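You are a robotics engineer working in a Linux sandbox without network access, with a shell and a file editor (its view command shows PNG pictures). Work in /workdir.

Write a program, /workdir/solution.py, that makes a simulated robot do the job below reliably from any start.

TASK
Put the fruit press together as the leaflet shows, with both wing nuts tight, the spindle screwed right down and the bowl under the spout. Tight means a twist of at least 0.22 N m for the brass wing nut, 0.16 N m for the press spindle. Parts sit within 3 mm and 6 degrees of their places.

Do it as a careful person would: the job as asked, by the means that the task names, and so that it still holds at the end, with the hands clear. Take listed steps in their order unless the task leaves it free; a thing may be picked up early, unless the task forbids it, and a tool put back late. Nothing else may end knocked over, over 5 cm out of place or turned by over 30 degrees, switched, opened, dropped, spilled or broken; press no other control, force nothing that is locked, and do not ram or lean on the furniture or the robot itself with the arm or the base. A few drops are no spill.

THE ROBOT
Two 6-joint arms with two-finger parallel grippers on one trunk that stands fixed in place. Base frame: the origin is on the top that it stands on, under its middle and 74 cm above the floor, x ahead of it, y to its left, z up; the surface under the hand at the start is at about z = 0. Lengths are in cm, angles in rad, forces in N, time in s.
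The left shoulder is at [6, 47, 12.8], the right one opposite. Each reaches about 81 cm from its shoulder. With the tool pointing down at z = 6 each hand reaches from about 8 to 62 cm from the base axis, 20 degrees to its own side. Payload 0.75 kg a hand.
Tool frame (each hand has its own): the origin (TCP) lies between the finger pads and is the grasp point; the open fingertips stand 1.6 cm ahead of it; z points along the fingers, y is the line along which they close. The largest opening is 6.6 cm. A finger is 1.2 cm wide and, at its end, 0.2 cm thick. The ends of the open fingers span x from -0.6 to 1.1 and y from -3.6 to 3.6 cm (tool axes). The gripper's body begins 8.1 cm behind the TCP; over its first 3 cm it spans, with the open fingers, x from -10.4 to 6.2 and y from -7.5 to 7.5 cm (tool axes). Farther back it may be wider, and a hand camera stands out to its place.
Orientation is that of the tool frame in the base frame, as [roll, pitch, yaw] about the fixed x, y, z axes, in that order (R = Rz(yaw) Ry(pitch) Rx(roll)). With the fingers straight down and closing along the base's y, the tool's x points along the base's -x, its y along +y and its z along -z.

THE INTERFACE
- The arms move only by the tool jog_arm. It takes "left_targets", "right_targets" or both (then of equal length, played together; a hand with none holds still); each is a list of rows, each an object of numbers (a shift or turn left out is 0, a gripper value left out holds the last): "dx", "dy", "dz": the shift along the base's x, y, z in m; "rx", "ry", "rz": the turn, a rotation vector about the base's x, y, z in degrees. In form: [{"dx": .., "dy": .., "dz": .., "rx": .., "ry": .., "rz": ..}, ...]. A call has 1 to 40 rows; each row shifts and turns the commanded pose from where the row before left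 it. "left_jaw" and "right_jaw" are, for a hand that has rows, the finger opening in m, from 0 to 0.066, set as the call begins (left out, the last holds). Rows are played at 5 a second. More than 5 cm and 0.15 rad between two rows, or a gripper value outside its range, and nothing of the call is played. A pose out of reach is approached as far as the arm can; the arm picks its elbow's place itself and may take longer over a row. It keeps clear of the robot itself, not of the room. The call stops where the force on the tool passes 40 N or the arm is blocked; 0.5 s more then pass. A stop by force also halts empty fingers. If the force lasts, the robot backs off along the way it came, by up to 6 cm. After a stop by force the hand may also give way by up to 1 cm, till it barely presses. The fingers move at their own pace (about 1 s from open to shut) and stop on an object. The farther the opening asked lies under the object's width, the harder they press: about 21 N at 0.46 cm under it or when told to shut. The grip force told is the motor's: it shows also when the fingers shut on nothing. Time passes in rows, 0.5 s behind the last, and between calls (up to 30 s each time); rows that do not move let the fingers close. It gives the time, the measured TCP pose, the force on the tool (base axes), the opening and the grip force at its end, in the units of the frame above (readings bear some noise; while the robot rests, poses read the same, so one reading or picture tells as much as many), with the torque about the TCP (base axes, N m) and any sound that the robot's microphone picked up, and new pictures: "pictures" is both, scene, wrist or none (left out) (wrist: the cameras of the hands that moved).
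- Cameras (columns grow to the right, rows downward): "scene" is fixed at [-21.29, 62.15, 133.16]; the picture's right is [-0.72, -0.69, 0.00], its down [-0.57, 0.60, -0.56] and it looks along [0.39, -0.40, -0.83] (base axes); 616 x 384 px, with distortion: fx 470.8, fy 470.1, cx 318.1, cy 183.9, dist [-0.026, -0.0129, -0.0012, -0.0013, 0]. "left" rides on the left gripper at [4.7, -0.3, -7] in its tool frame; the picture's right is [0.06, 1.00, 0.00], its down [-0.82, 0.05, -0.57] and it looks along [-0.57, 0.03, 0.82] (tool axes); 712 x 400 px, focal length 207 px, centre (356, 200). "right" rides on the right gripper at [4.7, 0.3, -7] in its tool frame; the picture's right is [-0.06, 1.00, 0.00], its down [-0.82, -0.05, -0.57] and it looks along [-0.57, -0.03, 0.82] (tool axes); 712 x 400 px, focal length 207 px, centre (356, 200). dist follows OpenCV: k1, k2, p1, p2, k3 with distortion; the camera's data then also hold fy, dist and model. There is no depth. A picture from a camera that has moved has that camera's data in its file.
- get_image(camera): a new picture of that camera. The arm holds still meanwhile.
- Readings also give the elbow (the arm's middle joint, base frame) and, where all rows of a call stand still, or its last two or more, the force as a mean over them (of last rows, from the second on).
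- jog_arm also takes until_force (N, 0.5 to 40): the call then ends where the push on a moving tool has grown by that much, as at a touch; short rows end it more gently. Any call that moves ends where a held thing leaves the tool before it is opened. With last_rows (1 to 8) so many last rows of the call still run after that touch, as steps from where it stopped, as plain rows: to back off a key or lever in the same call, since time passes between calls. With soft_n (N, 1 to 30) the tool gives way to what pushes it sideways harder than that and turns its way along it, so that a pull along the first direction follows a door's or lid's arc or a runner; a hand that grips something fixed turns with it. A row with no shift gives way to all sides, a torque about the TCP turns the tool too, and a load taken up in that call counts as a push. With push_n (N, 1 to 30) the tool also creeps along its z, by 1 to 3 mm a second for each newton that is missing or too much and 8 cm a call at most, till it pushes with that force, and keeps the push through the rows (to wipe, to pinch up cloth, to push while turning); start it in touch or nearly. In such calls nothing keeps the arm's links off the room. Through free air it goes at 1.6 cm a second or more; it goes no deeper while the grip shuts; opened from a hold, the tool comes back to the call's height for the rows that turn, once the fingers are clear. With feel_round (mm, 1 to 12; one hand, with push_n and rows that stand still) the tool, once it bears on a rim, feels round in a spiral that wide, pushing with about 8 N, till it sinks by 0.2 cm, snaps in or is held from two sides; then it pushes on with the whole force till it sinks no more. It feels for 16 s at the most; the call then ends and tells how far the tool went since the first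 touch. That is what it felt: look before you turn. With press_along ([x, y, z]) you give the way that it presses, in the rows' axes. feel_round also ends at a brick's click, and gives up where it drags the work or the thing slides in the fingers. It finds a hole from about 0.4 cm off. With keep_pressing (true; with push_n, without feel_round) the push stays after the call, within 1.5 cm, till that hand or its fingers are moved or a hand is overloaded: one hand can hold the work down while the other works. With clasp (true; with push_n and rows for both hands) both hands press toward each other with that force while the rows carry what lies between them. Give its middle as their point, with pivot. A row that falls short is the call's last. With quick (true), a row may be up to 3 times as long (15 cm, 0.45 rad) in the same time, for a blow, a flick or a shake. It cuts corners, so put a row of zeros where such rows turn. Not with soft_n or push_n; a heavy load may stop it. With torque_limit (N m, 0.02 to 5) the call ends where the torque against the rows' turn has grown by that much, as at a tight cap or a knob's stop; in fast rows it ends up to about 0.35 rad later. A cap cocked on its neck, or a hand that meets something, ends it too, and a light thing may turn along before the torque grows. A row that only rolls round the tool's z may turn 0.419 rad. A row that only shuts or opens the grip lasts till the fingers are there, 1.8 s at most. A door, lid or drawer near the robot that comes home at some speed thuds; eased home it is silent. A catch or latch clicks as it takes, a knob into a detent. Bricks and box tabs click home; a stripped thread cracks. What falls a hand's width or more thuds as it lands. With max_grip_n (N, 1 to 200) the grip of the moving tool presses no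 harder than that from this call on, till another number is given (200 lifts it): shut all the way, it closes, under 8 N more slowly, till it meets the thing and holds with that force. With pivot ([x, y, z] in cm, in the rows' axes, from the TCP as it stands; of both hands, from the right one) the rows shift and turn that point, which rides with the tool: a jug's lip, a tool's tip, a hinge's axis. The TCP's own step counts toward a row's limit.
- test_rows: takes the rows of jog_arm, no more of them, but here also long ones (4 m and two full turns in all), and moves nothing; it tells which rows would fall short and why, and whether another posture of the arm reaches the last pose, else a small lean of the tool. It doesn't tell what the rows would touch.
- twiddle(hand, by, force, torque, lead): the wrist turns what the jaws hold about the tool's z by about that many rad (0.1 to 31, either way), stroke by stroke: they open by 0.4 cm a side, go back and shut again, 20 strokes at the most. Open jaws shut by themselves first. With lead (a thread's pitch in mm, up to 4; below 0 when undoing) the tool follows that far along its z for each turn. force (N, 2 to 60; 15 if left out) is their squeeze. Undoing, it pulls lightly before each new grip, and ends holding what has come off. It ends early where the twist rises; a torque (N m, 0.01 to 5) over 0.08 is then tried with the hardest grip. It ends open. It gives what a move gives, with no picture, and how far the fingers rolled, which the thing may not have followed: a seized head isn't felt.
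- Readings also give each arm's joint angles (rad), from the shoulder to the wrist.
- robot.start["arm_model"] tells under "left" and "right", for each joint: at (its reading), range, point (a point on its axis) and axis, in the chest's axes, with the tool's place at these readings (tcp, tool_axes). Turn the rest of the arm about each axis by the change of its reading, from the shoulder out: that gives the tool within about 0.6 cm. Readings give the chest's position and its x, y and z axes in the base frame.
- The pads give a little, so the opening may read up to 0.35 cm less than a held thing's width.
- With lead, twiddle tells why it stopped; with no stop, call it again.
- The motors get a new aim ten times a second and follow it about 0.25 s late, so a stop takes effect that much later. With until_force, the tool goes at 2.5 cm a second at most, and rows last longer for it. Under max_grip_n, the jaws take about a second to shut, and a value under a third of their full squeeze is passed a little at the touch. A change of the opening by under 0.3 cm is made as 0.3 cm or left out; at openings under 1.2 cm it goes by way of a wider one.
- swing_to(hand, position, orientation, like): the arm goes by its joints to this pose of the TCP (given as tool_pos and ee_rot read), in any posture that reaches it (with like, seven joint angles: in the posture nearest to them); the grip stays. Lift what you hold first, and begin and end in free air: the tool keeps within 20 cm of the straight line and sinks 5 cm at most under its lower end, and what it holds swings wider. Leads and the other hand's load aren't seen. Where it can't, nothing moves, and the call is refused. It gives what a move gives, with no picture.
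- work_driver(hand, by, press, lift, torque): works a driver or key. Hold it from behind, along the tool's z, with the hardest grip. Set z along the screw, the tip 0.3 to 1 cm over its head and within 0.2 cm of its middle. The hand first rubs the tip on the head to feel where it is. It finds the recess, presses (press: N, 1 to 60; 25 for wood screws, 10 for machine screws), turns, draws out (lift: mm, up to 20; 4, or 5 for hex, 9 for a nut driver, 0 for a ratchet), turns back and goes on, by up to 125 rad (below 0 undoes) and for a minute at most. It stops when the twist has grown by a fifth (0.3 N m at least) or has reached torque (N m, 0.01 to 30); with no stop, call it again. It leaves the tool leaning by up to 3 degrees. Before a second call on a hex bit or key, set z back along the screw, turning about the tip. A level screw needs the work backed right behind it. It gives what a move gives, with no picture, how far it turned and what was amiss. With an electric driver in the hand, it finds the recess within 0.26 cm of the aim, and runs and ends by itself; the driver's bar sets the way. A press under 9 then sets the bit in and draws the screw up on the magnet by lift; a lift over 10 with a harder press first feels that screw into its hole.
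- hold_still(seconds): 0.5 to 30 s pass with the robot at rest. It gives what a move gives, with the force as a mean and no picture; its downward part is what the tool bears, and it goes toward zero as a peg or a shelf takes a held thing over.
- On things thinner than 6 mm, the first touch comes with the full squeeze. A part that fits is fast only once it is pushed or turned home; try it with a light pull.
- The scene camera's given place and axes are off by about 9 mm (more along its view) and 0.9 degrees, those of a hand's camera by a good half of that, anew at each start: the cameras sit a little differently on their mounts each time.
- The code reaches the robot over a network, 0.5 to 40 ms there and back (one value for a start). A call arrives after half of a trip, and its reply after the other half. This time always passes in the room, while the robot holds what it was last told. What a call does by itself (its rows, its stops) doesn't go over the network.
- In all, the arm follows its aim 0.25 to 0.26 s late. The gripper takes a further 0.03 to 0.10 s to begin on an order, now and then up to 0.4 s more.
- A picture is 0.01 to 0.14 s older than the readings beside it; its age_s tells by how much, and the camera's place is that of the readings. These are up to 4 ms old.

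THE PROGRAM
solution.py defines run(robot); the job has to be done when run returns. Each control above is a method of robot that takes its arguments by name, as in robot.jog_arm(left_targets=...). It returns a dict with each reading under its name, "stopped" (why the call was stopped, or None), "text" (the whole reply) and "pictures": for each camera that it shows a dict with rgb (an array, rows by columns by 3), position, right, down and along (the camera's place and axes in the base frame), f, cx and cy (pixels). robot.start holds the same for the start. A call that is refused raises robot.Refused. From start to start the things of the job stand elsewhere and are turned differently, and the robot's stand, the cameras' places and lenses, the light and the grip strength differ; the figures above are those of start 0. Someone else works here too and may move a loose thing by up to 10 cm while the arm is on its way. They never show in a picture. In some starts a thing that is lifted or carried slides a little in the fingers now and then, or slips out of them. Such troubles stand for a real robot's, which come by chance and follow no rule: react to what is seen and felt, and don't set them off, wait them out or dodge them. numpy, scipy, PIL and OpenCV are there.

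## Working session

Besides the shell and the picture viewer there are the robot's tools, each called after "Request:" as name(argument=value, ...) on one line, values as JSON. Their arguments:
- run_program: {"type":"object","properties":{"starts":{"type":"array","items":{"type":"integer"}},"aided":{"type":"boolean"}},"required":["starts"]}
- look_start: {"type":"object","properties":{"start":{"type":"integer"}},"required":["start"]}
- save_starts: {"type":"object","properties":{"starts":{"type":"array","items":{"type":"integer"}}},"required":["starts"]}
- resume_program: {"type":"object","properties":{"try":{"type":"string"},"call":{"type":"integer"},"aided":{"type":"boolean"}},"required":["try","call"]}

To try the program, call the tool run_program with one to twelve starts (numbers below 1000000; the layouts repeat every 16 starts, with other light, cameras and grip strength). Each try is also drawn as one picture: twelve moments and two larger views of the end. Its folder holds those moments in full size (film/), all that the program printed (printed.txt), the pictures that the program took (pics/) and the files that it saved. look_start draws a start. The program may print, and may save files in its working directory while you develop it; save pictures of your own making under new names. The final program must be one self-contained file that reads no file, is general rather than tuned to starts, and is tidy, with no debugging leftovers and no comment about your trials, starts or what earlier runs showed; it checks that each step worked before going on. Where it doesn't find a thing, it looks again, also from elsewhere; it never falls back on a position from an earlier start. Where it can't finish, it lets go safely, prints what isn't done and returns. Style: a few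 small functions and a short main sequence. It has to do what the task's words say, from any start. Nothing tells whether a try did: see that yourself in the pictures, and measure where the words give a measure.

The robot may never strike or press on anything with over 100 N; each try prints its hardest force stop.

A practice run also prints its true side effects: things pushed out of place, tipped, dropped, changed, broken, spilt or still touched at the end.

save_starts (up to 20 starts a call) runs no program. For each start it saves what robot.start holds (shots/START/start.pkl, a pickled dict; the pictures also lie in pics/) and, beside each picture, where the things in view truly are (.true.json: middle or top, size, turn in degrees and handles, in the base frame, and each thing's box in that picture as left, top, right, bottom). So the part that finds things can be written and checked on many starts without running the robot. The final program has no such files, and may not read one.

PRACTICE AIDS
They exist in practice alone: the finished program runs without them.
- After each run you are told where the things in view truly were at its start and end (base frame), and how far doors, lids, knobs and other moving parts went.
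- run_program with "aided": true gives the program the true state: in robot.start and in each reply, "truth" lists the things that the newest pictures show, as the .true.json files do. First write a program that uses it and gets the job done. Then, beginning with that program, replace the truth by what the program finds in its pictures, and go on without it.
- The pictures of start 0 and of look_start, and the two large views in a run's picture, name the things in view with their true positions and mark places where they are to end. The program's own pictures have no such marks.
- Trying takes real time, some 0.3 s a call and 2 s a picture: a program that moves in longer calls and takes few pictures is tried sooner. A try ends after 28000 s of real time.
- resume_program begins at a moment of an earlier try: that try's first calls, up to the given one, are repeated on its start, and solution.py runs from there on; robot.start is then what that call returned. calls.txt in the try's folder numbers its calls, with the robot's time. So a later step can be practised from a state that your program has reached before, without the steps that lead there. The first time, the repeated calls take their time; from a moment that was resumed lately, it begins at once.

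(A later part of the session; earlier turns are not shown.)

```bash
cd /workdir; cat dev/job.py
```

```text
from hands import *

# ---------------------------------------------------------------- the job

ENTRY = dict(grid=1.4, plate=0, block=0, stave=1.4, hoop=1.4, beam=2.75, nut=0.6, spindle=0.45, bowl=0)
SHORT = dict(hoop=0.8)
HOPELESS = 32
LOOSE = ('grid', 'plate', 'block', 'bowl')
PECKS = ((0, 0), (0, 0), (0.12, 0), (-0.12, 0), (0, 0.1), (0, -0.1), (0.24, 0), (-0.24, 0),
         (0.12, 0.1), (-0.12, -0.1), (0.12, -0.1), (-0.12, 0.1), (0.36, 0), (-0.36, 0))
Thread = namedtuple('Thread', 'seat pitch hub fork depth play torque')
THREADS = dict(nut=Thread(17.86, 0.125, 0.92, 0.9, 0.55, 45, 0.22), spindle=Thread(14.2, 0.8, 1.1, 6.2, 1.1, 32, 0.16))


def caught(arm):
    """Start the held part in its thread with a small turn; a light pull tells whether it has taken."""
    arm.slide(at(z=-0.4) @ arm.tool, 0.3)
    arm.slide(at(z=-0.1) @ arm.tool @ arm.grasp @ at(yaw=-6) @ inv(arm.grasp), 0.5)
    start = arm.tool[2, 3]
    for pulls in range(1, 9):
        stopped = arm.tug(0.6)
        note('caught', arm.tool[2, 3] - start, arm.force)  # dev
        if arm.tool[2, 3] - start > 0.35:
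            return False
        if stopped or arm.force[2] < -10:
            break
    if not stopped:
        arm.tug(0.6 - 0.6 * pulls)
    note('eased', arm.tool[2, 3] - start, arm.force)  # dev
    return True


def seat(bench, arm, goal):
    """Put the held part in its place on the press, pecking round about for a place that holds it closely."""
    kind = arm.held.kind
    entry, short = ENTRY[kind], SHORT.get(kind, 0)
    above = at(-2.8, 0, 0.6) @ goal if kind == 'bowl' else at(z=max(LIFT[kind], entry + 1)) @ goal
    heights = [entry - 0.6] * (entry - short > 1) + [short or -0.15] * (1 + (kind == 'spindle'))
    bench.travel(arm, bench.press.T @ above @ inv(arm.grasp))
    bench.hover(arm, bench.sight(bench.inspect(arm)) @ above, 1)
    bench.sight(bench.inspect(arm))
    seen = bench.consensus(arm, goal)
    for k, peck in enumerate([(0, 0)] * 5 if kind in LOOSE else PECKS):
        T = seen @ pose(put(at(yaw=yaw_of(goal @ inv(arm.grasp))), (*peck, 0))) @ goal
        bench.hover(arm, at(z=(0 if kind in LOOSE and k else entry) + 0.35) @ T)
        if bench.lower(arm, T, (0.15, 0.06) if kind in LOOSE else heights, 0.5 if kind == 'nut' else 0.35):
            off = np.linalg.norm((arm.tool @ arm.grasp - T)[:2, 3])
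            if off < 0.1 + 0.03 * k if kind in LOOSE else kind not in THREADS or caught(arm):
                return bench.release(arm, arm.width + 0.7 if short else None)
        bench.check(arm.slide(at(z=0.6) @ arm.tool, 0.4))
        bench.inspect(arm)
    raise Mishap(f'the {kind} does not go in')


def seat_beam(bench, arm, goal):
    """Thread the beam on the studs. It hides them, so the press is sighted from both sides first."""
    above, offsets = at(z=LIFT['beam']) @ goal, []
    for x in (-5, 5):
        T = bench.press.T @ at(x) @ above @ inv(arm.grasp)
        if reachable(arm.solve(T)):
            bench.travel(arm, T)
            offsets.append(step_of(inv(bench.press.T) @ bench.sight(bench.inspect(arm))))
    seen = bench.press.T @ nudge(np.mean(offsets or [np.zeros(6)], 0))
    for x, y in PECKS:
        T = seen @ goal @ at(x, y)
        bench.hover(arm, at(z=ENTRY['beam'] + 0.8) @ T, 2)
        bench.inspect(arm)
        bench.hover(arm, at(z=ENTRY['beam'] + 0.45) @ T)
        bench.lower(arm, T, [ENTRY['beam'] - 0.5])
        for swing in (0.8, 1.6, 2.4, 0):
            bench.inspect(arm, SLID_GRASP)
            holes = put(arm.held.T, [(POST, 0, 0), (-POST, 0, 0)])
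            depth = STUD_TOP - put(inv(seen), holes)[:, 2]
            note('depth', depth, arm.force)  # dev
            if depth.min() > 0.25:
                for height in (1.4, 0.6, -0.1):
                    bench.lower(arm, seen @ goal, [height])
                    bench.inspect(arm, SLID_GRASP)
                return bench.release(arm)
            if np.ptp(depth) < 0.4 or not swing:
                break
            stud = pose(holes[depth.argmax()])
            way = np.array([at(z=-down, yaw=side * swing) for down, side in ((0.05, 1), (0.15, -1), (0.2, 0))])
            bench.check(arm.sweep(arm.solve(stud @ way @ inv(stud) @ arm.tool), 0.08))
        bench.check(arm.slide(at(z=LIFT['beam'] + 1) @ T @ inv(arm.grasp), 0.4))
    raise Mishap('the beam does not go on')


def nearest_seat(bench, thing, place):
    return min((bench.press.T @ T for T in place), key=lambda T: abs(step_of(inv(T) @ thing.T)[5]))


def sits(bench, thing, place):
    """Whether a part is well within the play that its place allows; a screwed one may be down to its seat."""
    goal = Thing(thing.kind, nearest_seat(bench, thing, place))
    off, turned = thing.middle - goal.middle, step_of(inv(goal.T) @ thing.T)[3:]
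    askew = np.linalg.norm(turned[:2] if len(place) > 8 else turned)
    sunk = place[0][2, 3] - THREADS[thing.kind].seat if thing.kind in THREADS else 0
    aside, lean = (0.2, 0.09) if thing.kind in LOOSE else (0.7, 0.15)
    return np.hypot(*off[:2]) < aside and -0.3 - sunk < off[2] < 0.3 and askew < lean


def look_into_basket(bench, hoop):
    """How far the hoop lies off the middle, and the way to the stave that leans in most, if any does."""
    views, leaning = bench.overlook(hoop.middle), {}
    hoop.T, _ = fit(views, hoop.shape, hoop.T, (0.4, 0.4, 0.2, 0.02, 0.02, 0.05), bench.bodies(hoop))
    for stave in bench.all('stave'):
        foot = (inv(bench.press.T) @ stave.T)[:2, 3]
        upright = bench.press.T @ at(*foot, FLOOR, np.degrees(np.arctan2(*foot[::-1])))
        T, _ = best_fit(views, stave.shape, [upright @ turn('y', -lean) for lean in (0, 3.5, 6.5)],
                        (0.1, 0.1, 0.05, 0.01, 0.03, 0.01), bench.bodies(stave), (5, 3, 3))
        note('lean', foot, np.degrees(step_of(inv(upright) @ T)[4]), put(inv(upright) @ T, (0, 0, 8))[0], truth(stave, bench.press))  # dev
        leaning[put(inv(upright) @ T, (0, 0, 8))[0]] = unit(foot)
    note('basket', 0.5, (inv(bench.press.T) @ hoop.T)[:3, 3], len(views), truth(hoop, bench.press))  # dev
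    return (inv(bench.press.T) @ hoop.T)[:2, 3], leaning[min(leaning)] if min(leaning) < -0.42 else None


def pinch(bench, arm, grip, goal):
    """Pinch the hoop to a stave, which brings both to where they belong."""
    bench.travel(arm, bench.press.T @ goal @ grip.T @ at(z=-BACK), jaw=grip.opening)
    T = bench.sight(arm.look()) @ goal @ grip.T
    arm.settle(T @ at(z=0.2 - BACK), within=0.1)
    bench.check(arm.slide(T @ at(z=-0.4), 0.6))
    arm.settle(T, tries=3)
    arm.play([], hold=5, jaw=0)
    note('pinched', change(T, arm.tool), arm.width, arm.force)  # dev
    arm.play([], hold=5, jaw=grip.opening)
    bench.check(arm.slide(T @ at(z=-BACK), 0.7))


def centre(bench, hoop, goal):
    """The hoop has play and drags the staves along: bring it to the middle, and them upright."""
    ways = unit(np.array([put(goal @ grip.T, PAD)[:2] for grip in PINCHES]))
    costs = np.vstack([effort(bench.room(hoop), arm, 2, [bench.press.T @ goal], PINCHES) for arm in bench.arms])
    costs += [grip.cost for grip in PINCHES]
    for _ in range(8):
        off, leaning = look_into_basket(bench, hoop)
        if np.hypot(*off) < 0.18 and leaning is None:
            return
        aptness = abs(ways @ unit(off)) if leaning is None else 2 * ways @ leaning
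        i, j = np.unravel_index((costs - 20 * aptness).argmin(), costs.shape)
        note('CENTRE', off, leaning, bench.arms[i].name, ways[j], costs[i, j])  # dev
        pinch(bench, bench.arms[i], PINCHES[j], goal)
        costs[i, ways @ ways[j] > 0.9] += 2
    print('The hoop and the staves may not stand quite true.')


def plan(bench, thing, place, shunned=(), relays=True):
    """The cost, arm, grip and goal of a part's next move, and whether that goal is on the press."""
    room, kind = bench.room(thing), thing.kind
    if kind in FALLS and thing.T[2, 2] < 0.7:
        return plan_righting(bench, room, thing, shunned)
    goals, stops = [bench.press.T @ at(z=SHORT.get(kind, 0)) @ T for T in place], []
    cost, arm, grip, k = hops(room, bench.arms, thing, GRIPS[kind], goals, stops, shunned)
    if cost > 8 and relays:
        rest, period, _ = RESTS[kind][0]
        stops = stopovers(room, thing.shape, rest, range(0, max(period, 15), 15))
        cost, arm, grip, k = hops(room, bench.arms, thing, GRIPS[kind], goals, stops, shunned)
    return cost, arm, grip, [*place, *stops][k], k < len(place)


def plan_righting(bench, room, thing, shunned):
    """The next move toward standing a fallen part up on the table."""
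    likes = [thing.T @ at(yaw=yaw) for yaw in range(0, 360, RESTS[thing.kind][0][1])]
    fall, thing.T = max(itertools.product(FALLS[thing.kind], likes), key=lambda way: way[0].rest[2, :3] @ way[1][2, :3])
    goals, stops = (stopovers(room, thing.shape, rest, range(0, 360, 15)) for rest in (fall.righted, fall.rest))
    cost, arm, grip, k = hops(room, bench.arms, thing, fall.grips, goals, stops, shunned)
    return cost, arm, grip, [*goals, *stops][k], False


def move(bench, thing, place, shunned):
    """Take a part one move on: to its place, or to the table where one grip can't do it."""
    cost, arm, grip, goal, last = plan(bench, thing, place, shunned)
    note('PLAN', thing.kind, cost, arm.name, grip.width, 'tilt', round(np.degrees(np.arccos(-(thing.T @ grip.T)[2, 2]))), goal[:3, 3], 'up%.1f' % goal[2, 2], last)  # dev
    if cost > HOPELESS:
        bench.shove(thing)
        return shunned.clear()
    shunned.append((arm, grip))
    bench.take(arm, thing, grip)
    if last:
        (seat_beam if thing.kind == 'beam' else seat)(bench, arm, goal)
        bench.measure(arm, thing, [inv(bench.press.T) @ thing.T, goal])
    else:
        bench.set_down(arm, goal)
    shunned.pop()
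    if last and not sits(bench, thing, place):
        note('MISHAP', 'not in place')  # dev
        bench.relocate(thing)


def install(bench, kind, place):
    """Bring a part to its place and screw it down if it has a thread, anew after a mishap."""
    thing = min((t for t in bench.all(kind) if not t.placed), key=lambda t: plan(bench, t, place, relays=False)[0])
    shunned = []
    for _ in range(14):
        try:
            if not sits(bench, thing, place):
                move(bench, thing, place, shunned)
            if sits(bench, thing, place):
                if kind in THREADS:
                    keep(bench, kind + '_in%d' % sum(t.placed for t in bench.all(kind)))  # dev
                    screw(bench, thing, place[0])
                elif kind == 'hoop':
                    centre(bench, thing, place[0])
                elif kind not in LOOSE:
                    thing.T = nearest_seat(bench, thing, place)
                thing.placed = True
                return
        except Mishap as mishap:
            note('MISHAP', mishap, truth(thing))  # dev
            slipped, before = any(arm.held and not arm.holds for arm in bench.arms), thing.middle
            bench.recover(thing)
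            if slipped or isinstance(mishap, Gone) and np.linalg.norm(thing.middle - before) > 1:
                del shunned[-1:]
    raise Mishap(f'the {kind} could not be put in its place')


def hardest_first(bench, kind):
    """The places of a kind, those first that are the hardest to get at once the others are filled."""
    def cost(place):
        filled = [(SHAPES[kind], bench.press.T @ other[0]) for other in PLACES[kind] if other is not place]
        room = Room([thing.body for thing in bench.things if thing.kind != kind] + filled, bench.extent)
        return min((effort(room, arm, LIFT[kind], [bench.press.T @ T for T in place], GRIPS[kind])
                    + [grip.cost for grip in GRIPS[kind]]).min() for arm in bench.arms)

    return sorted(PLACES[kind], key=cost, reverse=True) if len(PLACES[kind]) > 1 else PLACES[kind]


def fork(arm, thing):
    """The tool pose, as upright as the reach allows, with the open fingers astride a screwed part, and its tilt."""
    thread = THREADS[thing.kind]
    away = np.degrees(np.arctan2(*(thing.T[:3, 3] - arm.shoulder)[1::-1]))
    for tilt in range(0, 36, 2):
        rise = max(0, 1.4 * np.sin(np.radians(tilt)) + thread.depth - thread.fork + 0.35)
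        centre = pose(put(thing.T, (0, 0, thread.fork + rise))) @ turn('z', away) @ turn('y', -tilt)
        tools = np.array([centre @ turn('z', yaw_of(thing.T) - away + flip) @ DOWN @ at(z=thread.depth - 1.54)
                          for flip in (0, 180)])
        q, back = arm.solve(tools), arm.solve(tools @ at(z=-BACK))
        if span(q).max() < REACH - 1 and span(back).max() < REACH - 0.3 and back[:, 4].max() < HIGH[4] - 0.04:
            return tools[np.where(q[:, 5] > LOW[5], q[:, 5], 9).argmin()], tilt
    return None, np.inf


def unhook(arm, T, opening):
    """Draw the fork back from T; where the part holds on to it, turn back farther and try again."""
    for k, back in enumerate((0.3, 0.8, 0.8)):
        arm.sweep([arm.q - [0, 0, 0, 0, 0, back]], jaw=opening + 1 + k)
        for height in (BACK / 2, BACK):
            depth = put(inv(T), arm.tool[:3, 3])[2]
            if not arm.reach(arm.tool @ at(z=-max(height + depth, 0.3)), 1) and arm.force @ T[:3, 2] > 7:
                note('MISHAP', 'fork stuck', change(T, arm.tool), arm.force)  # dev
                break
        else:
            return


def stroke(arm, thing, sink):
    """Set the fork on a screwed part and turn it on by up to half a turn, aiming lower by sink as it tends to climb.

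    Returns whether the twist stopped it at once, and how far the fork climbed."""
    thread, (T, tilt) = THREADS[thing.kind], fork(arm, thing)
    opening = 2 * thread.hub + 0.3 + 1.7 * thread.depth * np.tan(np.radians(tilt))
    if abs(arm.solve(T) - arm.q)[5] > 0.3:
        arm.sweep([arm.solve(T @ at(z=-BACK))])
    arm.slide(T @ at(z=0.3 - BACK))
    arm.settle(T @ at(z=0.3 - BACK), within=0.15, tries=2)
    tight, climb = False, 0.0
    if arm.reach(T @ at(z=-1.2), 0.7) and arm.reach(T @ at(z=-0.2), 0.5):
        arm.settle(T, within=0.15, tries=2)
        arm.play([], hold=2, jaw=opening)
        start, end = arm.q, arm.solve(arm.tool @ at(z=sink))
        note('fork', tilt, change(T, arm.tool), np.degrees(start[5]), sink)  # dev
        end[5] = min(start[5] + np.radians(225), 2.85)
        stopped = arm.sweep([end], torque_limit=thread.torque + 0.12)
        turned = max(0, np.degrees(arm.q[5] - start[5]) - thread.play)
        note('turned', turned, change(T, arm.tool)[:3], arm.force, arm.link.reply[arm.name + '_ft_torque'], arm.width)  # dev
        tight, climb = 'torque' in (stopped or '') and turned < 20, -put(inv(T), arm.tool[:3, 3])[2]
        thing.T = thing.T @ at(z=-thread.pitch * turned / 360, yaw=-turned)
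    else: note('MISHAP', 'fork blocked', change(T, arm.tool), arm.force)  # dev
    unhook(arm, T, opening)
    return tight, climb


def screw(bench, thing, goal):
    """Turn a nut or the spindle down till, on its seat, the twist has stopped it at once twice running."""
    thread, stops, sink = THREADS[thing.kind], 0, 0.1
    arm = min(bench.arms, key=lambda arm: fork(arm, thing)[1])
    bench.travel(arm, fork(arm, thing)[0] @ at(z=-BACK), jaw=2 * thread.hub + 1.5)
    for _ in range(50):
        guesses = [inv(bench.press.T) @ thing.T @ at(yaw=yaw) for yaw in range(0, 180, 20)]
        found = bench.measure(arm, thing, guesses, (0.1, 0.1, 0.4, 0.01, 0.01, 0.3))
        thing.T = bench.press.T @ at(*goal[:2, 3], found[2, 3], yaw_of(found))
        if stops >= 2 and found[2, 3] < thread.seat + 0.25:
            return
        tight, climb = stroke(arm, thing, sink)
        stops, sink = (stops + 1) * tight, np.clip(sink + max(0.5 * (climb - 0.15), -0.12), 0, 0.5)
        arm.sweep([arm.solve(fork(arm, thing)[0] @ at(z=-BACK))])
    raise Mishap(f'the {thing.kind} does not get tight')
```

```bash
cd /workdir; cat dev/hands.py; cat dev/main.py
```

```text
from plan import *
from dbg import *  # dev

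# ---------------------------------------------------------------- the work bench: looking, taking, setting down

SURVEY = (((24, 53, 30), 15, 0), ((43, 52, 29), 0, 8), ((38, 30, 30), -25, 12), ((14, 28, 30), -50, 0),
          ((16, 8, 29), -10, 15), ((28, 12, 30), -55, 15), ((38, 20, 29), -85, 20))
SECOND_SURVEY = (((20, 16, 30), -30, 22), ((24, 26, 32), -65, 25), ((36, 8, 30), -35, 14), ((46, 28, 30), -10, 24),
                 ((42, 50, 30), 45, 20), ((22, 50, 32), 70, 20), ((12, 22, 32), -110, 0), ((30, 40, 34), -15, -8))
KINDS = ('staves', 'stand', 'grid', 'plate', 'block', 'hoop', 'beam', 'nut', 'nut', 'bowl', 'spindle')
PRESS_PLAY = (0.3, 0.3, 0.3, 0.008, 0.008, 0.008)
NEW_GRASP = np.array([0.1, 0.1, 0.15, 0.02, 0.012, 0.02])
SLID_GRASP = np.array([0.03, 0.03, 0.6, 0.02, 0.08, 0.02])
ANY_GRASP = np.array([0.5, 0.15, 0.5, 0.06, 0.1, 0.04])


class Bench:
    def __init__(self, robot):
        self.link = Link(robot)
        self.arms = [Arm(self.link, name) for name in ('left', 'right')]
        self.things, self.press, self.extent = [], None, None

    def all(self, kind):
        return [thing for thing in self.things if thing.kind == kind]

    def others(self, *without):
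        return [thing for thing in self.things if thing not in without and thing.kind not in ('mast', 'leaflet')]

    def bodies(self, *without):
        return [thing.body for thing in self.others(*without)]

    def room(self, *without):
        return Room([thing.body for thing in self.things if thing not in without], self.extent)

    def home(self, arm):
        return aimed((24, arm.side * 49, 30), 0)

    def tour(self, stops):
        """Pictures from high above everything, by one arm after the other."""
        views = []
        for arm in self.arms:
            arm.sweep([arm.solve(self.home(arm))], jaw=6.6)
        for arm in self.arms:
            for (x, y, z), yaw, tilt in stops:
                arm.sweep([arm.solve(aimed((x, arm.side * y, z), arm.side * yaw, tilt))], hold=2, pictures='wrist')
                views.append(arm.view())
            arm.sweep([arm.solve(self.home(arm))])
        return views

    def locate(self, views):
        """Learn the arms' errors and the places of things from views; returns what wasn't found."""
        for arm in self.arms:
            fit_mount(arm, [view for view in views if view.arm is arm][:4])
        self.press = Thing('press', find_press(self.arms, views))
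        self.things, missing = [self.press], list(KINDS)
        if self.press.T is None or calibrate(self.arms, views, self.things, (12, 8, 6, 4, 3)) < 0.45:
            return ['press']
        self.extent = table_extent(views)
        for _ in range(2):
            chart = Chart(views, (-4, self.extent[0, 1]), self.extent[1])
            for kind in list(missing):
                thing = find(kind, chart, self.things)
                if thing:
                    self.things.append(thing)
                    missing.remove(kind)
            calibrate(self.arms, views, self.things, (8, 5, 3, 3))
            if not missing:
                self.things.append(Thing('leaflet', find_leaflet(chart)))
                break
        return missing

    def survey(self):
        """Look over the table, a second time from elsewhere if something is missing."""
        views = self.tour(SURVEY)
        missing = self.locate(views) and self.locate(views + self.tour(SECOND_SURVEY))
        if missing:
            raise Mishap('not found: ' + ', '.join(missing))
        rack = self.all('staves')[0]
        self.things.remove(rack)
        self.things += [Thing('rack', rack.T), Thing('mast', UPRIGHT)]
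        self.things += [Thing('stave', rack.T @ slot) for slot in SLOTS]

    def overlook(self, p, spare=None):
        """Pictures of a point's surroundings from above, from as many sides as the arms reach.

        Those of the press are lined up with it."""
        views = []
        for arm in self.arms:
            away = np.degrees(np.arctan2(*(p - arm.shoulder)[1::-1]))
            for side in (-1, 1):
                poses = [aimed(put(at(*p[:2], 0, away), (-back, 8 * side, 28)), away - 20 * side, tilt)
                         for back, tilt in ((6, 0), (10, 12), (16, 25))]
                q = arm.solve(np.array(poses))
                good = reachable(q, 0.5) & (clearance(self.room(spare), arm, q, 6.6) > 1.5)
                if good.any():
                    self.travel(arm, poses[good.argmax()], spare, 6.6)
                    views.append(arm.look())
        for view in views if self.press.covers(p) else ():
            view.T = self.press.T @ inv(self.sight(view)) @ view.T
        return views

    def refit(self, thing, views):
        """The pose of a thing that is still on the press, perhaps leaning, or back in its holder; else None."""
        middle, others = pose(thing.middle), self.bodies(thing)
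        leaning = [middle @ at(yaw=yaw) @ turn('x', lean) @ at(yaw=-yaw) @ inv(middle) @ thing.T
                   for lean in (20, 40) for yaw in range(0, 360, 45)]
        cocked = [thing.origin @ at(z=abs(lean) / 25) @ turn('x', lean) for lean in (0, -10, 10, -22, 22)]
        for holder, guesses, play in [(self.press, [thing.T], PROPPED), (self.all('rack')[0], cocked, IN_SLOT),
                                      (self.all('stand')[0], [thing.origin], ROLLED), (self.press, leaning, PROPPED)]:
            if holder.covers(guesses[0][:3, 3]):
                T, support = best_fit(views, thing.shape, guesses, play, others)
                note('REFIT', thing.kind, len(guesses), support, evidence(views, thing.shape, T, others), change(thing.T, T), truth(thing))  # dev
                if support > 0.42 and believed(views, thing.kind, T, support, others):
                    return T
        return None

    def seek(self, thing, views, xs, ys):
        """The pose of a thing that lies anyhow on the table, the press's board or the rack, or None."""
        falls, others = [fall.rest for fall in FALLS.get(thing.kind, ())], self.others(thing)
        for base in (None, self.press, *self.all('rack')):
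            level = LEVELS[base.kind][0] if base else 0
            chart = Chart(views, xs, ys, 0.3, self.bodies(thing), level)
            found = find(thing.kind, chart, others, falls, others, base)
            if found:
                return found.T
        return None

    def trace(self, thing, views):
        """The pose of a thing that has come to rest at any slant near where it was last seen, or None."""
        views, others = nearest(views, thing.middle * (1, 1, 0.3), 8), self.bodies(thing)
        guesses = hunt(thing.shape, views, [other.body for other in self.things if other is not thing], thing.middle)
        T, support = max((fit(views, thing.shape, guess, PROPPED, others) for guess in guesses),
                         key=lambda found: found[1] + 0.2 * min(0, put(found[0], thing.shape.corners)[:, 2].min()))
        note('TRACE', len(views), support, evidence(views, thing.shape, T, others), Thing(thing.kind, T).middle, T[2, 2])  # dev
        if thing.kind in REVERSIBLE and T[2, 2] < 0:
            T = T @ at(z=2 * thing.shape.corners[:, 2].mean()) @ turn('x', 180)
        return T if believed(views, thing.kind, T, support, others) else None

    def relocate(self, thing):
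        """Look for a thing round where it was last seen, then all over the table."""
        views, (x, y, _) = self.overlook(thing.middle, thing), thing.middle
        T = self.refit(thing, views)
        if T is None:
            T = self.seek(thing, views, (x - 24, x + 24), (y - 24, y + 24))
        for stops in (SURVEY, SECOND_SURVEY):
            if T is None:
                self.go_home(thing)
                views += self.tour(stops)
                T = self.seek(thing, views, (-4, self.extent[0, 1]), self.extent[1])
        if T is None:
            T = self.trace(thing, views)
        if T is None:
            note('RELOCATE', thing.kind, 'LOST', truth(thing))  # dev
            raise Mishap(f'the {thing.kind} is lost')
        thing.T = T
        note('RELOCATE', thing.kind, thing.middle, 't%d' % np.degrees(np.arccos(T[2, 2])), truth(thing))  # dev
        for view in views[:4]: show(view, [thing.body], self.bodies(thing), tag='_%d' % views.index(view))  # dev

    def go_home(self, spare=None, but=None):
        for arm in self.arms:
            if arm is not but and np.linalg.norm((arm.tool - self.home(arm))[:3, 3]) > 6:
                self.go(arm, self.home(arm), spare)

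    def travel(self, arm, T, spare=None, jaw=None):
        """Bring the tool to T by a way that touches nothing (but spare), the other arm out of the way."""
        self.go_home(spare, arm)
        self.go(arm, T, spare, jaw)

    def allows(self, arm, q):
        """Whether the arm can take a posture, and has room for it though its part may have turned in the fingers."""
        turned = arm.held and np.linalg.norm(step_of(arm.grip.T @ arm.grasp)[3:]) > 0.15
        return reachable(q, -0.5) and not (turned and clearance(self.room(arm.held), arm, q[None], arm.width)[0] < 0)

    def go(self, arm, T, spare=None, jaw=None):
        load = put(arm.grasp, part_points(arm.held.shape)) if arm.held else None
        goal, room = arm.solve(T), self.room(arm.held, spare)
        for _ in range(3):
            legs = self.allows(arm, goal) and route(room, arm, goal, max(arm.width, jaw or 0), load)
            if not legs:
                raise Mishap('no free way')
            starts = [arm.q] + [q for q, _ in legs]
            path = [arm.spaced([a, b], np.clip(1.6 * gap, 0.7, 4)) for a, (b, gap) in zip(starts, legs)]
            note('travel', arm.name, [round(float(g), 1) for _, g in legs], sum(map(len, path)))  # dev
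            stopped = arm.play(np.vstack(path), jaw=jaw)
            if stopped != FELL_SHORT:
                break
            if span(arm.q) > REACH:
                arm.play([arm.q + [0, -0.2, 0.4, 0, -0.2, 0]])
        self.check(stopped)

    def check(self, stopped):
        if stopped:
            raise Mishap(stopped)

    def spot(self, arm, thing, seen=None):
        """Look at a thing from near by, where it may just have been seen, and correct its pose.

        Returns how it appears from here."""
        view, lean = arm.look(), 0.03 if thing.kind == 'spindle' or 0.05 < thing.T[2, 2] < 0.99 else 0.008
        guesses, reaches = ([thing.T], (16, 10, 6, 3, 3)) if seen is None else ([thing.T, seen], (8, 5, 3, 3))
        T, support = best_fit([view], thing.shape, guesses, (1, 1, 0.15, lean, lean, 0.2), self.bodies(thing), reaches)
        note('spot', thing.kind, support, change(thing.T, T))  # dev
        show(view, [(thing.shape, T)], self.bodies(thing))  # dev
        if support < 0.35:
            raise Gone(f'the {thing.kind} is not where it was')
        thing.T = on_table(thing.T, [*(T - thing.T)[:2, 3], step_of(T @ inv(thing.T))[5]])
        return T

    def take(self, arm, thing, grip):
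        """Grasp a thing and lift it clear."""
        starts = [thing.T @ grip.T @ at(z=-back) for back in (8, 6, 4, BACK)]
        q = arm.solve(np.array(starts))
        roomy = reachable(q) & (clearance(self.room(), arm, q, 6.6) > 0.8)
        self.travel(arm, starts[roomy.argmax() if roomy.any() else -1], jaw=6.6 if roomy.any() else grip.opening)
        seen = self.spot(arm, thing)
        self.check(arm.slide(seen @ grip.T @ at(z=-BACK), 1.2, jaw=grip.opening, hold=3))
        seen = self.spot(arm, thing, seen)
        T = at(z=max(0, (thing.T - seen)[2, 3])) @ seen @ grip.T
        arm.settle(T @ at(z=0.2 - BACK), within=0.1)
        arrived = not arm.slide(T @ at(z=-0.4), 0.6) and arm.settle(T, within=0.1, tries=3) < 0.5
        note('at grasp', change(T, arm.tool), arm.force)  # dev
        if arm.force[2] > 8:
            arm.slide(at(z=0.15) @ arm.tool)
        if arrived:
            arm.play([], hold=1, jaw=0)
            arm.play([], hold=2)
        note('width', arm.width)  # dev
        if not -0.5 < arm.width - grip.width < 0.3:
            arm.play([], hold=4, jaw=grip.opening)
            arm.slide(T @ at(z=-BACK))
            raise Mishap(f'the fingers missed the {thing.kind}')
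        off = step_of(inv(arm.tool @ pose(PAD)) @ seen @ grip.T @ pose(PAD))
        arm.grasp = pose(PAD) @ nudge(off * [1, 0, 1, 0, 1, 0]) @ inv(grip.T @ pose(PAD))
        arm.held, arm.grip, thing.origin = thing, grip, thing.T
        self.check(arm.slide(at(z=headroom(self.room(thing), thing)) @ T, 0.6))
        self.inspect(arm, NEW_GRASP)

    def inspect(self, arm, play=NEW_GRASP / 5):
        """Look how the held thing sits in the fingers, where it may have slid; returns the view."""
        view, tool, thing = arm.look(), arm.tool, arm.held
        pads = tool @ pose(PAD) @ spin(1, np.arctan2(-tool[2, 0], -tool[2, 2]))

        def attempt(sigma, doubt, drop=0.0, pitch=0.0, yaw=0.0):
            guess = pads @ nudge([0, 0, drop, 0, pitch, yaw]) @ inv(pads) @ tool @ arm.grasp
            reaches = (14, 9, 5, 3, 3) if doubt else (6, 4, 3)
            T, support = fit([view], thing.shape, guess, sigma, self.bodies(thing), pads, reaches)
            return T, support - doubt

        fits = [attempt(play, 0), attempt(SLID_GRASP, 0.03), attempt(SLID_GRASP, 0.03, 0.7)]
        fits.append(attempt(ANY_GRASP, 0.1, 0.3))
        if max(support for _, support in fits) < 0.42:
            fits += [attempt(ANY_GRASP, 0.1, 0, *turned) for turned in itertools.product((-0.25, 0, 0.25), repeat=2)]
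        T, support = max(fits, key=lambda found: found[1])
        note('held' if T is fits[0][0] else 'SLID', np.array([f[1] for f in fits]), change(np.eye(4), inv(pads) @ T @ inv(tool @ arm.grasp) @ pads), hang(arm))  # dev
        show(view, [(thing.shape, T)], self.bodies(thing))  # dev
        if support < 0.25 or not arm.holds:
            raise Mishap(f'the {thing.kind} is not in the fingers as it should be')
        arm.grasp, thing.T = inv(tool) @ T, T
        return view

    def sight(self, view):
        """Where the press appears in a view, which shows the small errors of the arm's present posture."""
        T, support = fit([view], self.press.shape, self.press.T, PRESS_PLAY, self.bodies(self.press),
                         self.press.T @ at(z=10), (10, 6, 3, 3))
        note('press', support, change(self.press.T @ at(z=10), T @ at(z=10)))  # dev
        show(view, [(self.press.shape, T)] + [a.held.body for a in self.arms if a.held], self.bodies(self.press))  # dev
        view.arm.sightings.append(T if support > 0.3 else self.press.T)
        return view.arm.sightings[-1]

    def consensus(self, arm, place):
        """The pose of the press that an arm's last two sightings and all its earlier ones agree on, round a place."""
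        near = self.press.T @ pose(place[:3, 3])
        steps = [step_of(inv(near) @ T @ pose(place[:3, 3])) for T in arm.sightings]
        return near @ nudge(np.median([*steps[-2:], np.median(steps, 0)], 0)) @ pose(-place[:3, 3])

    def hover(self, arm, goal, tries=4):
        """Line the held thing up with a pose."""
        T, foot = goal @ inv(arm.grasp), arm.grasp[:3, 3]
        if not self.allows(arm, arm.solve(T)):
            raise Mishap('out of reach')
        if np.linalg.norm(put(arm.tool, foot) - put(T, foot)) > 0.3:
            self.check(arm.slide(T, 0.5))
        arm.settle(T, foot, tries=tries, lever=max(3, arm.held.shape.corners[:, 0].max()))
        note('hover', change(goal, arm.tool @ arm.grasp), truth(arm.held, self.press))  # dev

    def lower(self, arm, T, heights, lag=0.35):
        """Bring the held thing straight down to T by way of these heights over it; False if it sticks."""
        for height in heights:
            self.check(arm.slide(at(z=height) @ T @ inv(arm.grasp), 0.3))
            note('lower', height, change(T, arm.tool @ arm.grasp), arm.force, truth(arm.held, self.press))  # dev
            if (arm.tool @ arm.grasp)[2, 3] - T[2, 3] > max(height, 0) + lag:
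                return False
        return True

    def release(self, arm, opening=None):
        """Open the fingers and draw them back."""
        arm.held.T, arm.held = arm.tool @ arm.grasp, None
        arm.play([], hold=5, jaw=opening or arm.grip.opening)
        self.check(arm.slide(arm.tool @ at(z=-BACK), 0.7))

    def set_down(self, arm, T, look=True):
        """Put the held thing on the table. One that is let go leaning has to be found anew."""
        thing = arm.held
        self.travel(arm, at(z=2) @ T @ inv(arm.grasp))
        if look:
            self.inspect(arm)
        self.hover(arm, at(z=0.5 if look else 1.5) @ T, 1)
        self.lower(arm, T, [-0.1] if look else [0.9, 0.4, -0.1])
        self.release(arm)
        thing.T = T
        if 0.05 < abs(T[2, 2]) < 0.95:
            arm.slide(arm.tool @ at(z=-BACK), 0.7)
            self.relocate(thing)
        else:
            self.spot(arm, thing)

    def put_away(self, arm):
        """Put the held thing down where there is room; if need be where it came from, or turned as it hangs."""
        thing, room = arm.held, self.room(arm.held)
        proper, anyhow = (stopovers(room, thing.shape, rest, range(0, 360, 20))
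                          for rest in (RESTS[thing.kind][0][0], grounded(thing.shape, thing.T)))
        tips = put(inv(arm.grasp), finger_points(arm.grip.opening))
        stops = [at(z=max(0, 0.2 - put(T, tips)[:, 2].min())) @ T for T in (*proper, thing.origin, *anyhow)]
        cost = effort(room, arm, 2, stops, [arm.grip._replace(T=inv(arm.grasp))])[:, 0]
        cost += [np.linalg.norm((T @ inv(arm.grasp) - arm.tool)[:3]) / 20 for T in stops]
        cost += [0] * len(proper) + [5 + 10 * (0.05 < thing.origin[2, 2] < 0.97)] + [8] * len(anyhow)
        for k in cost.argsort()[:min(3, np.isfinite(cost).sum())]:
            try:
                note('AWAY', k, len(proper), cost[k], stops[k][:3, 3])  # dev
                return self.set_down(arm, stops[k], look=k == cost.argmin())
            except Mishap:
                if not (arm.held and arm.holds):
                    raise
        raise Mishap(f'there is no room for the {thing.kind}')

    def shove(self, thing):
        """Push a thing that can't be grasped where it lies into the open."""
        ways = shoves(self.room(), self.room(thing), self.arms, thing)
        _, arm, tools = min(ways, key=lambda way: way[0], default=(0, None, None))
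        if tools is None or self.press.covers(thing.middle) and thing.middle[2] > FLOOR:
            raise Mishap(f'the {thing.kind} is out of reach')
        note('SHOVE', arm.name, tools[1][:3, 3], tools[-1][:3, 3])  # dev
        self.travel(arm, tools[0], jaw=0)
        arm.settle(tools[0], within=0.1)
        if arm.reach(tools[1], 0.6):
            arm.slide(tools[-1], 0.6)
        self.check(arm.slide(at(z=4) @ arm.tool))
        self.relocate(thing)

    def recover(self, thing):
        """After a mishap: empty the hands and find the thing again."""
        for arm in self.arms:
            if arm.held:
                arm.play([], hold=3)
                thing.T = arm.tool @ arm.grasp
                if arm.holds:
                    try:
                        return self.put_away(arm)
                    except Mishap:
                        pass
                arm.held = None
                arm.slide(at(z=2) @ arm.tool)
        self.relocate(thing)

    def measure(self, arm, thing, guesses, play=(0.4, 0.4, 0.4, 0.06, 0.06, 0.1)):
        """Look at a thing on the press; its pose and the guesses at it are in the press's frame."""
        view = arm.look()
        seen = self.sight(view)
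        T, support = best_fit([view], thing.shape, seen @ np.array(guesses), play, self.bodies(thing), (12, 8, 5, 3, 3))
        note('measure', thing.kind, support, (inv(seen) @ T)[:3, 3], yaw_of(inv(seen) @ T), np.degrees(np.arccos(T[2, 2])), truth(thing, self.press))  # dev
        show(view, [(thing.shape, T), (self.press.shape, seen)], self.bodies(thing, self.press))  # dev
        if support < 0.3:
            raise Gone(f'the {thing.kind} is not where it was put')
        thing.T = self.press.T @ inv(seen) @ T
        return inv(seen) @ T
from job import *


def withdraw(bench):
    """Leave the hands empty and clear of the work."""
    for arm in bench.arms:
        try:
            if arm.held and arm.holds:
                bench.put_away(arm)
        except Mishap as mishap:
            print(f'The {arm.name} hand could not put its part away: {mishap}.')
    try:
        bench.go_home()
    except Mishap as mishap:
        print(f'The hands could not go home: {mishap}.')


def run(robot):
    bench, left = Bench(robot), list(PLACES)
    try:
        bench.survey()
        for kind in PLACES:
            for place in hardest_first(bench, kind):
                install(bench, kind, place)
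            left.remove(kind)
    except Exception as trouble:
        print(f'Stopped: {trouble}. Not done: {", ".join(left)}.')
    withdraw(bench)
```

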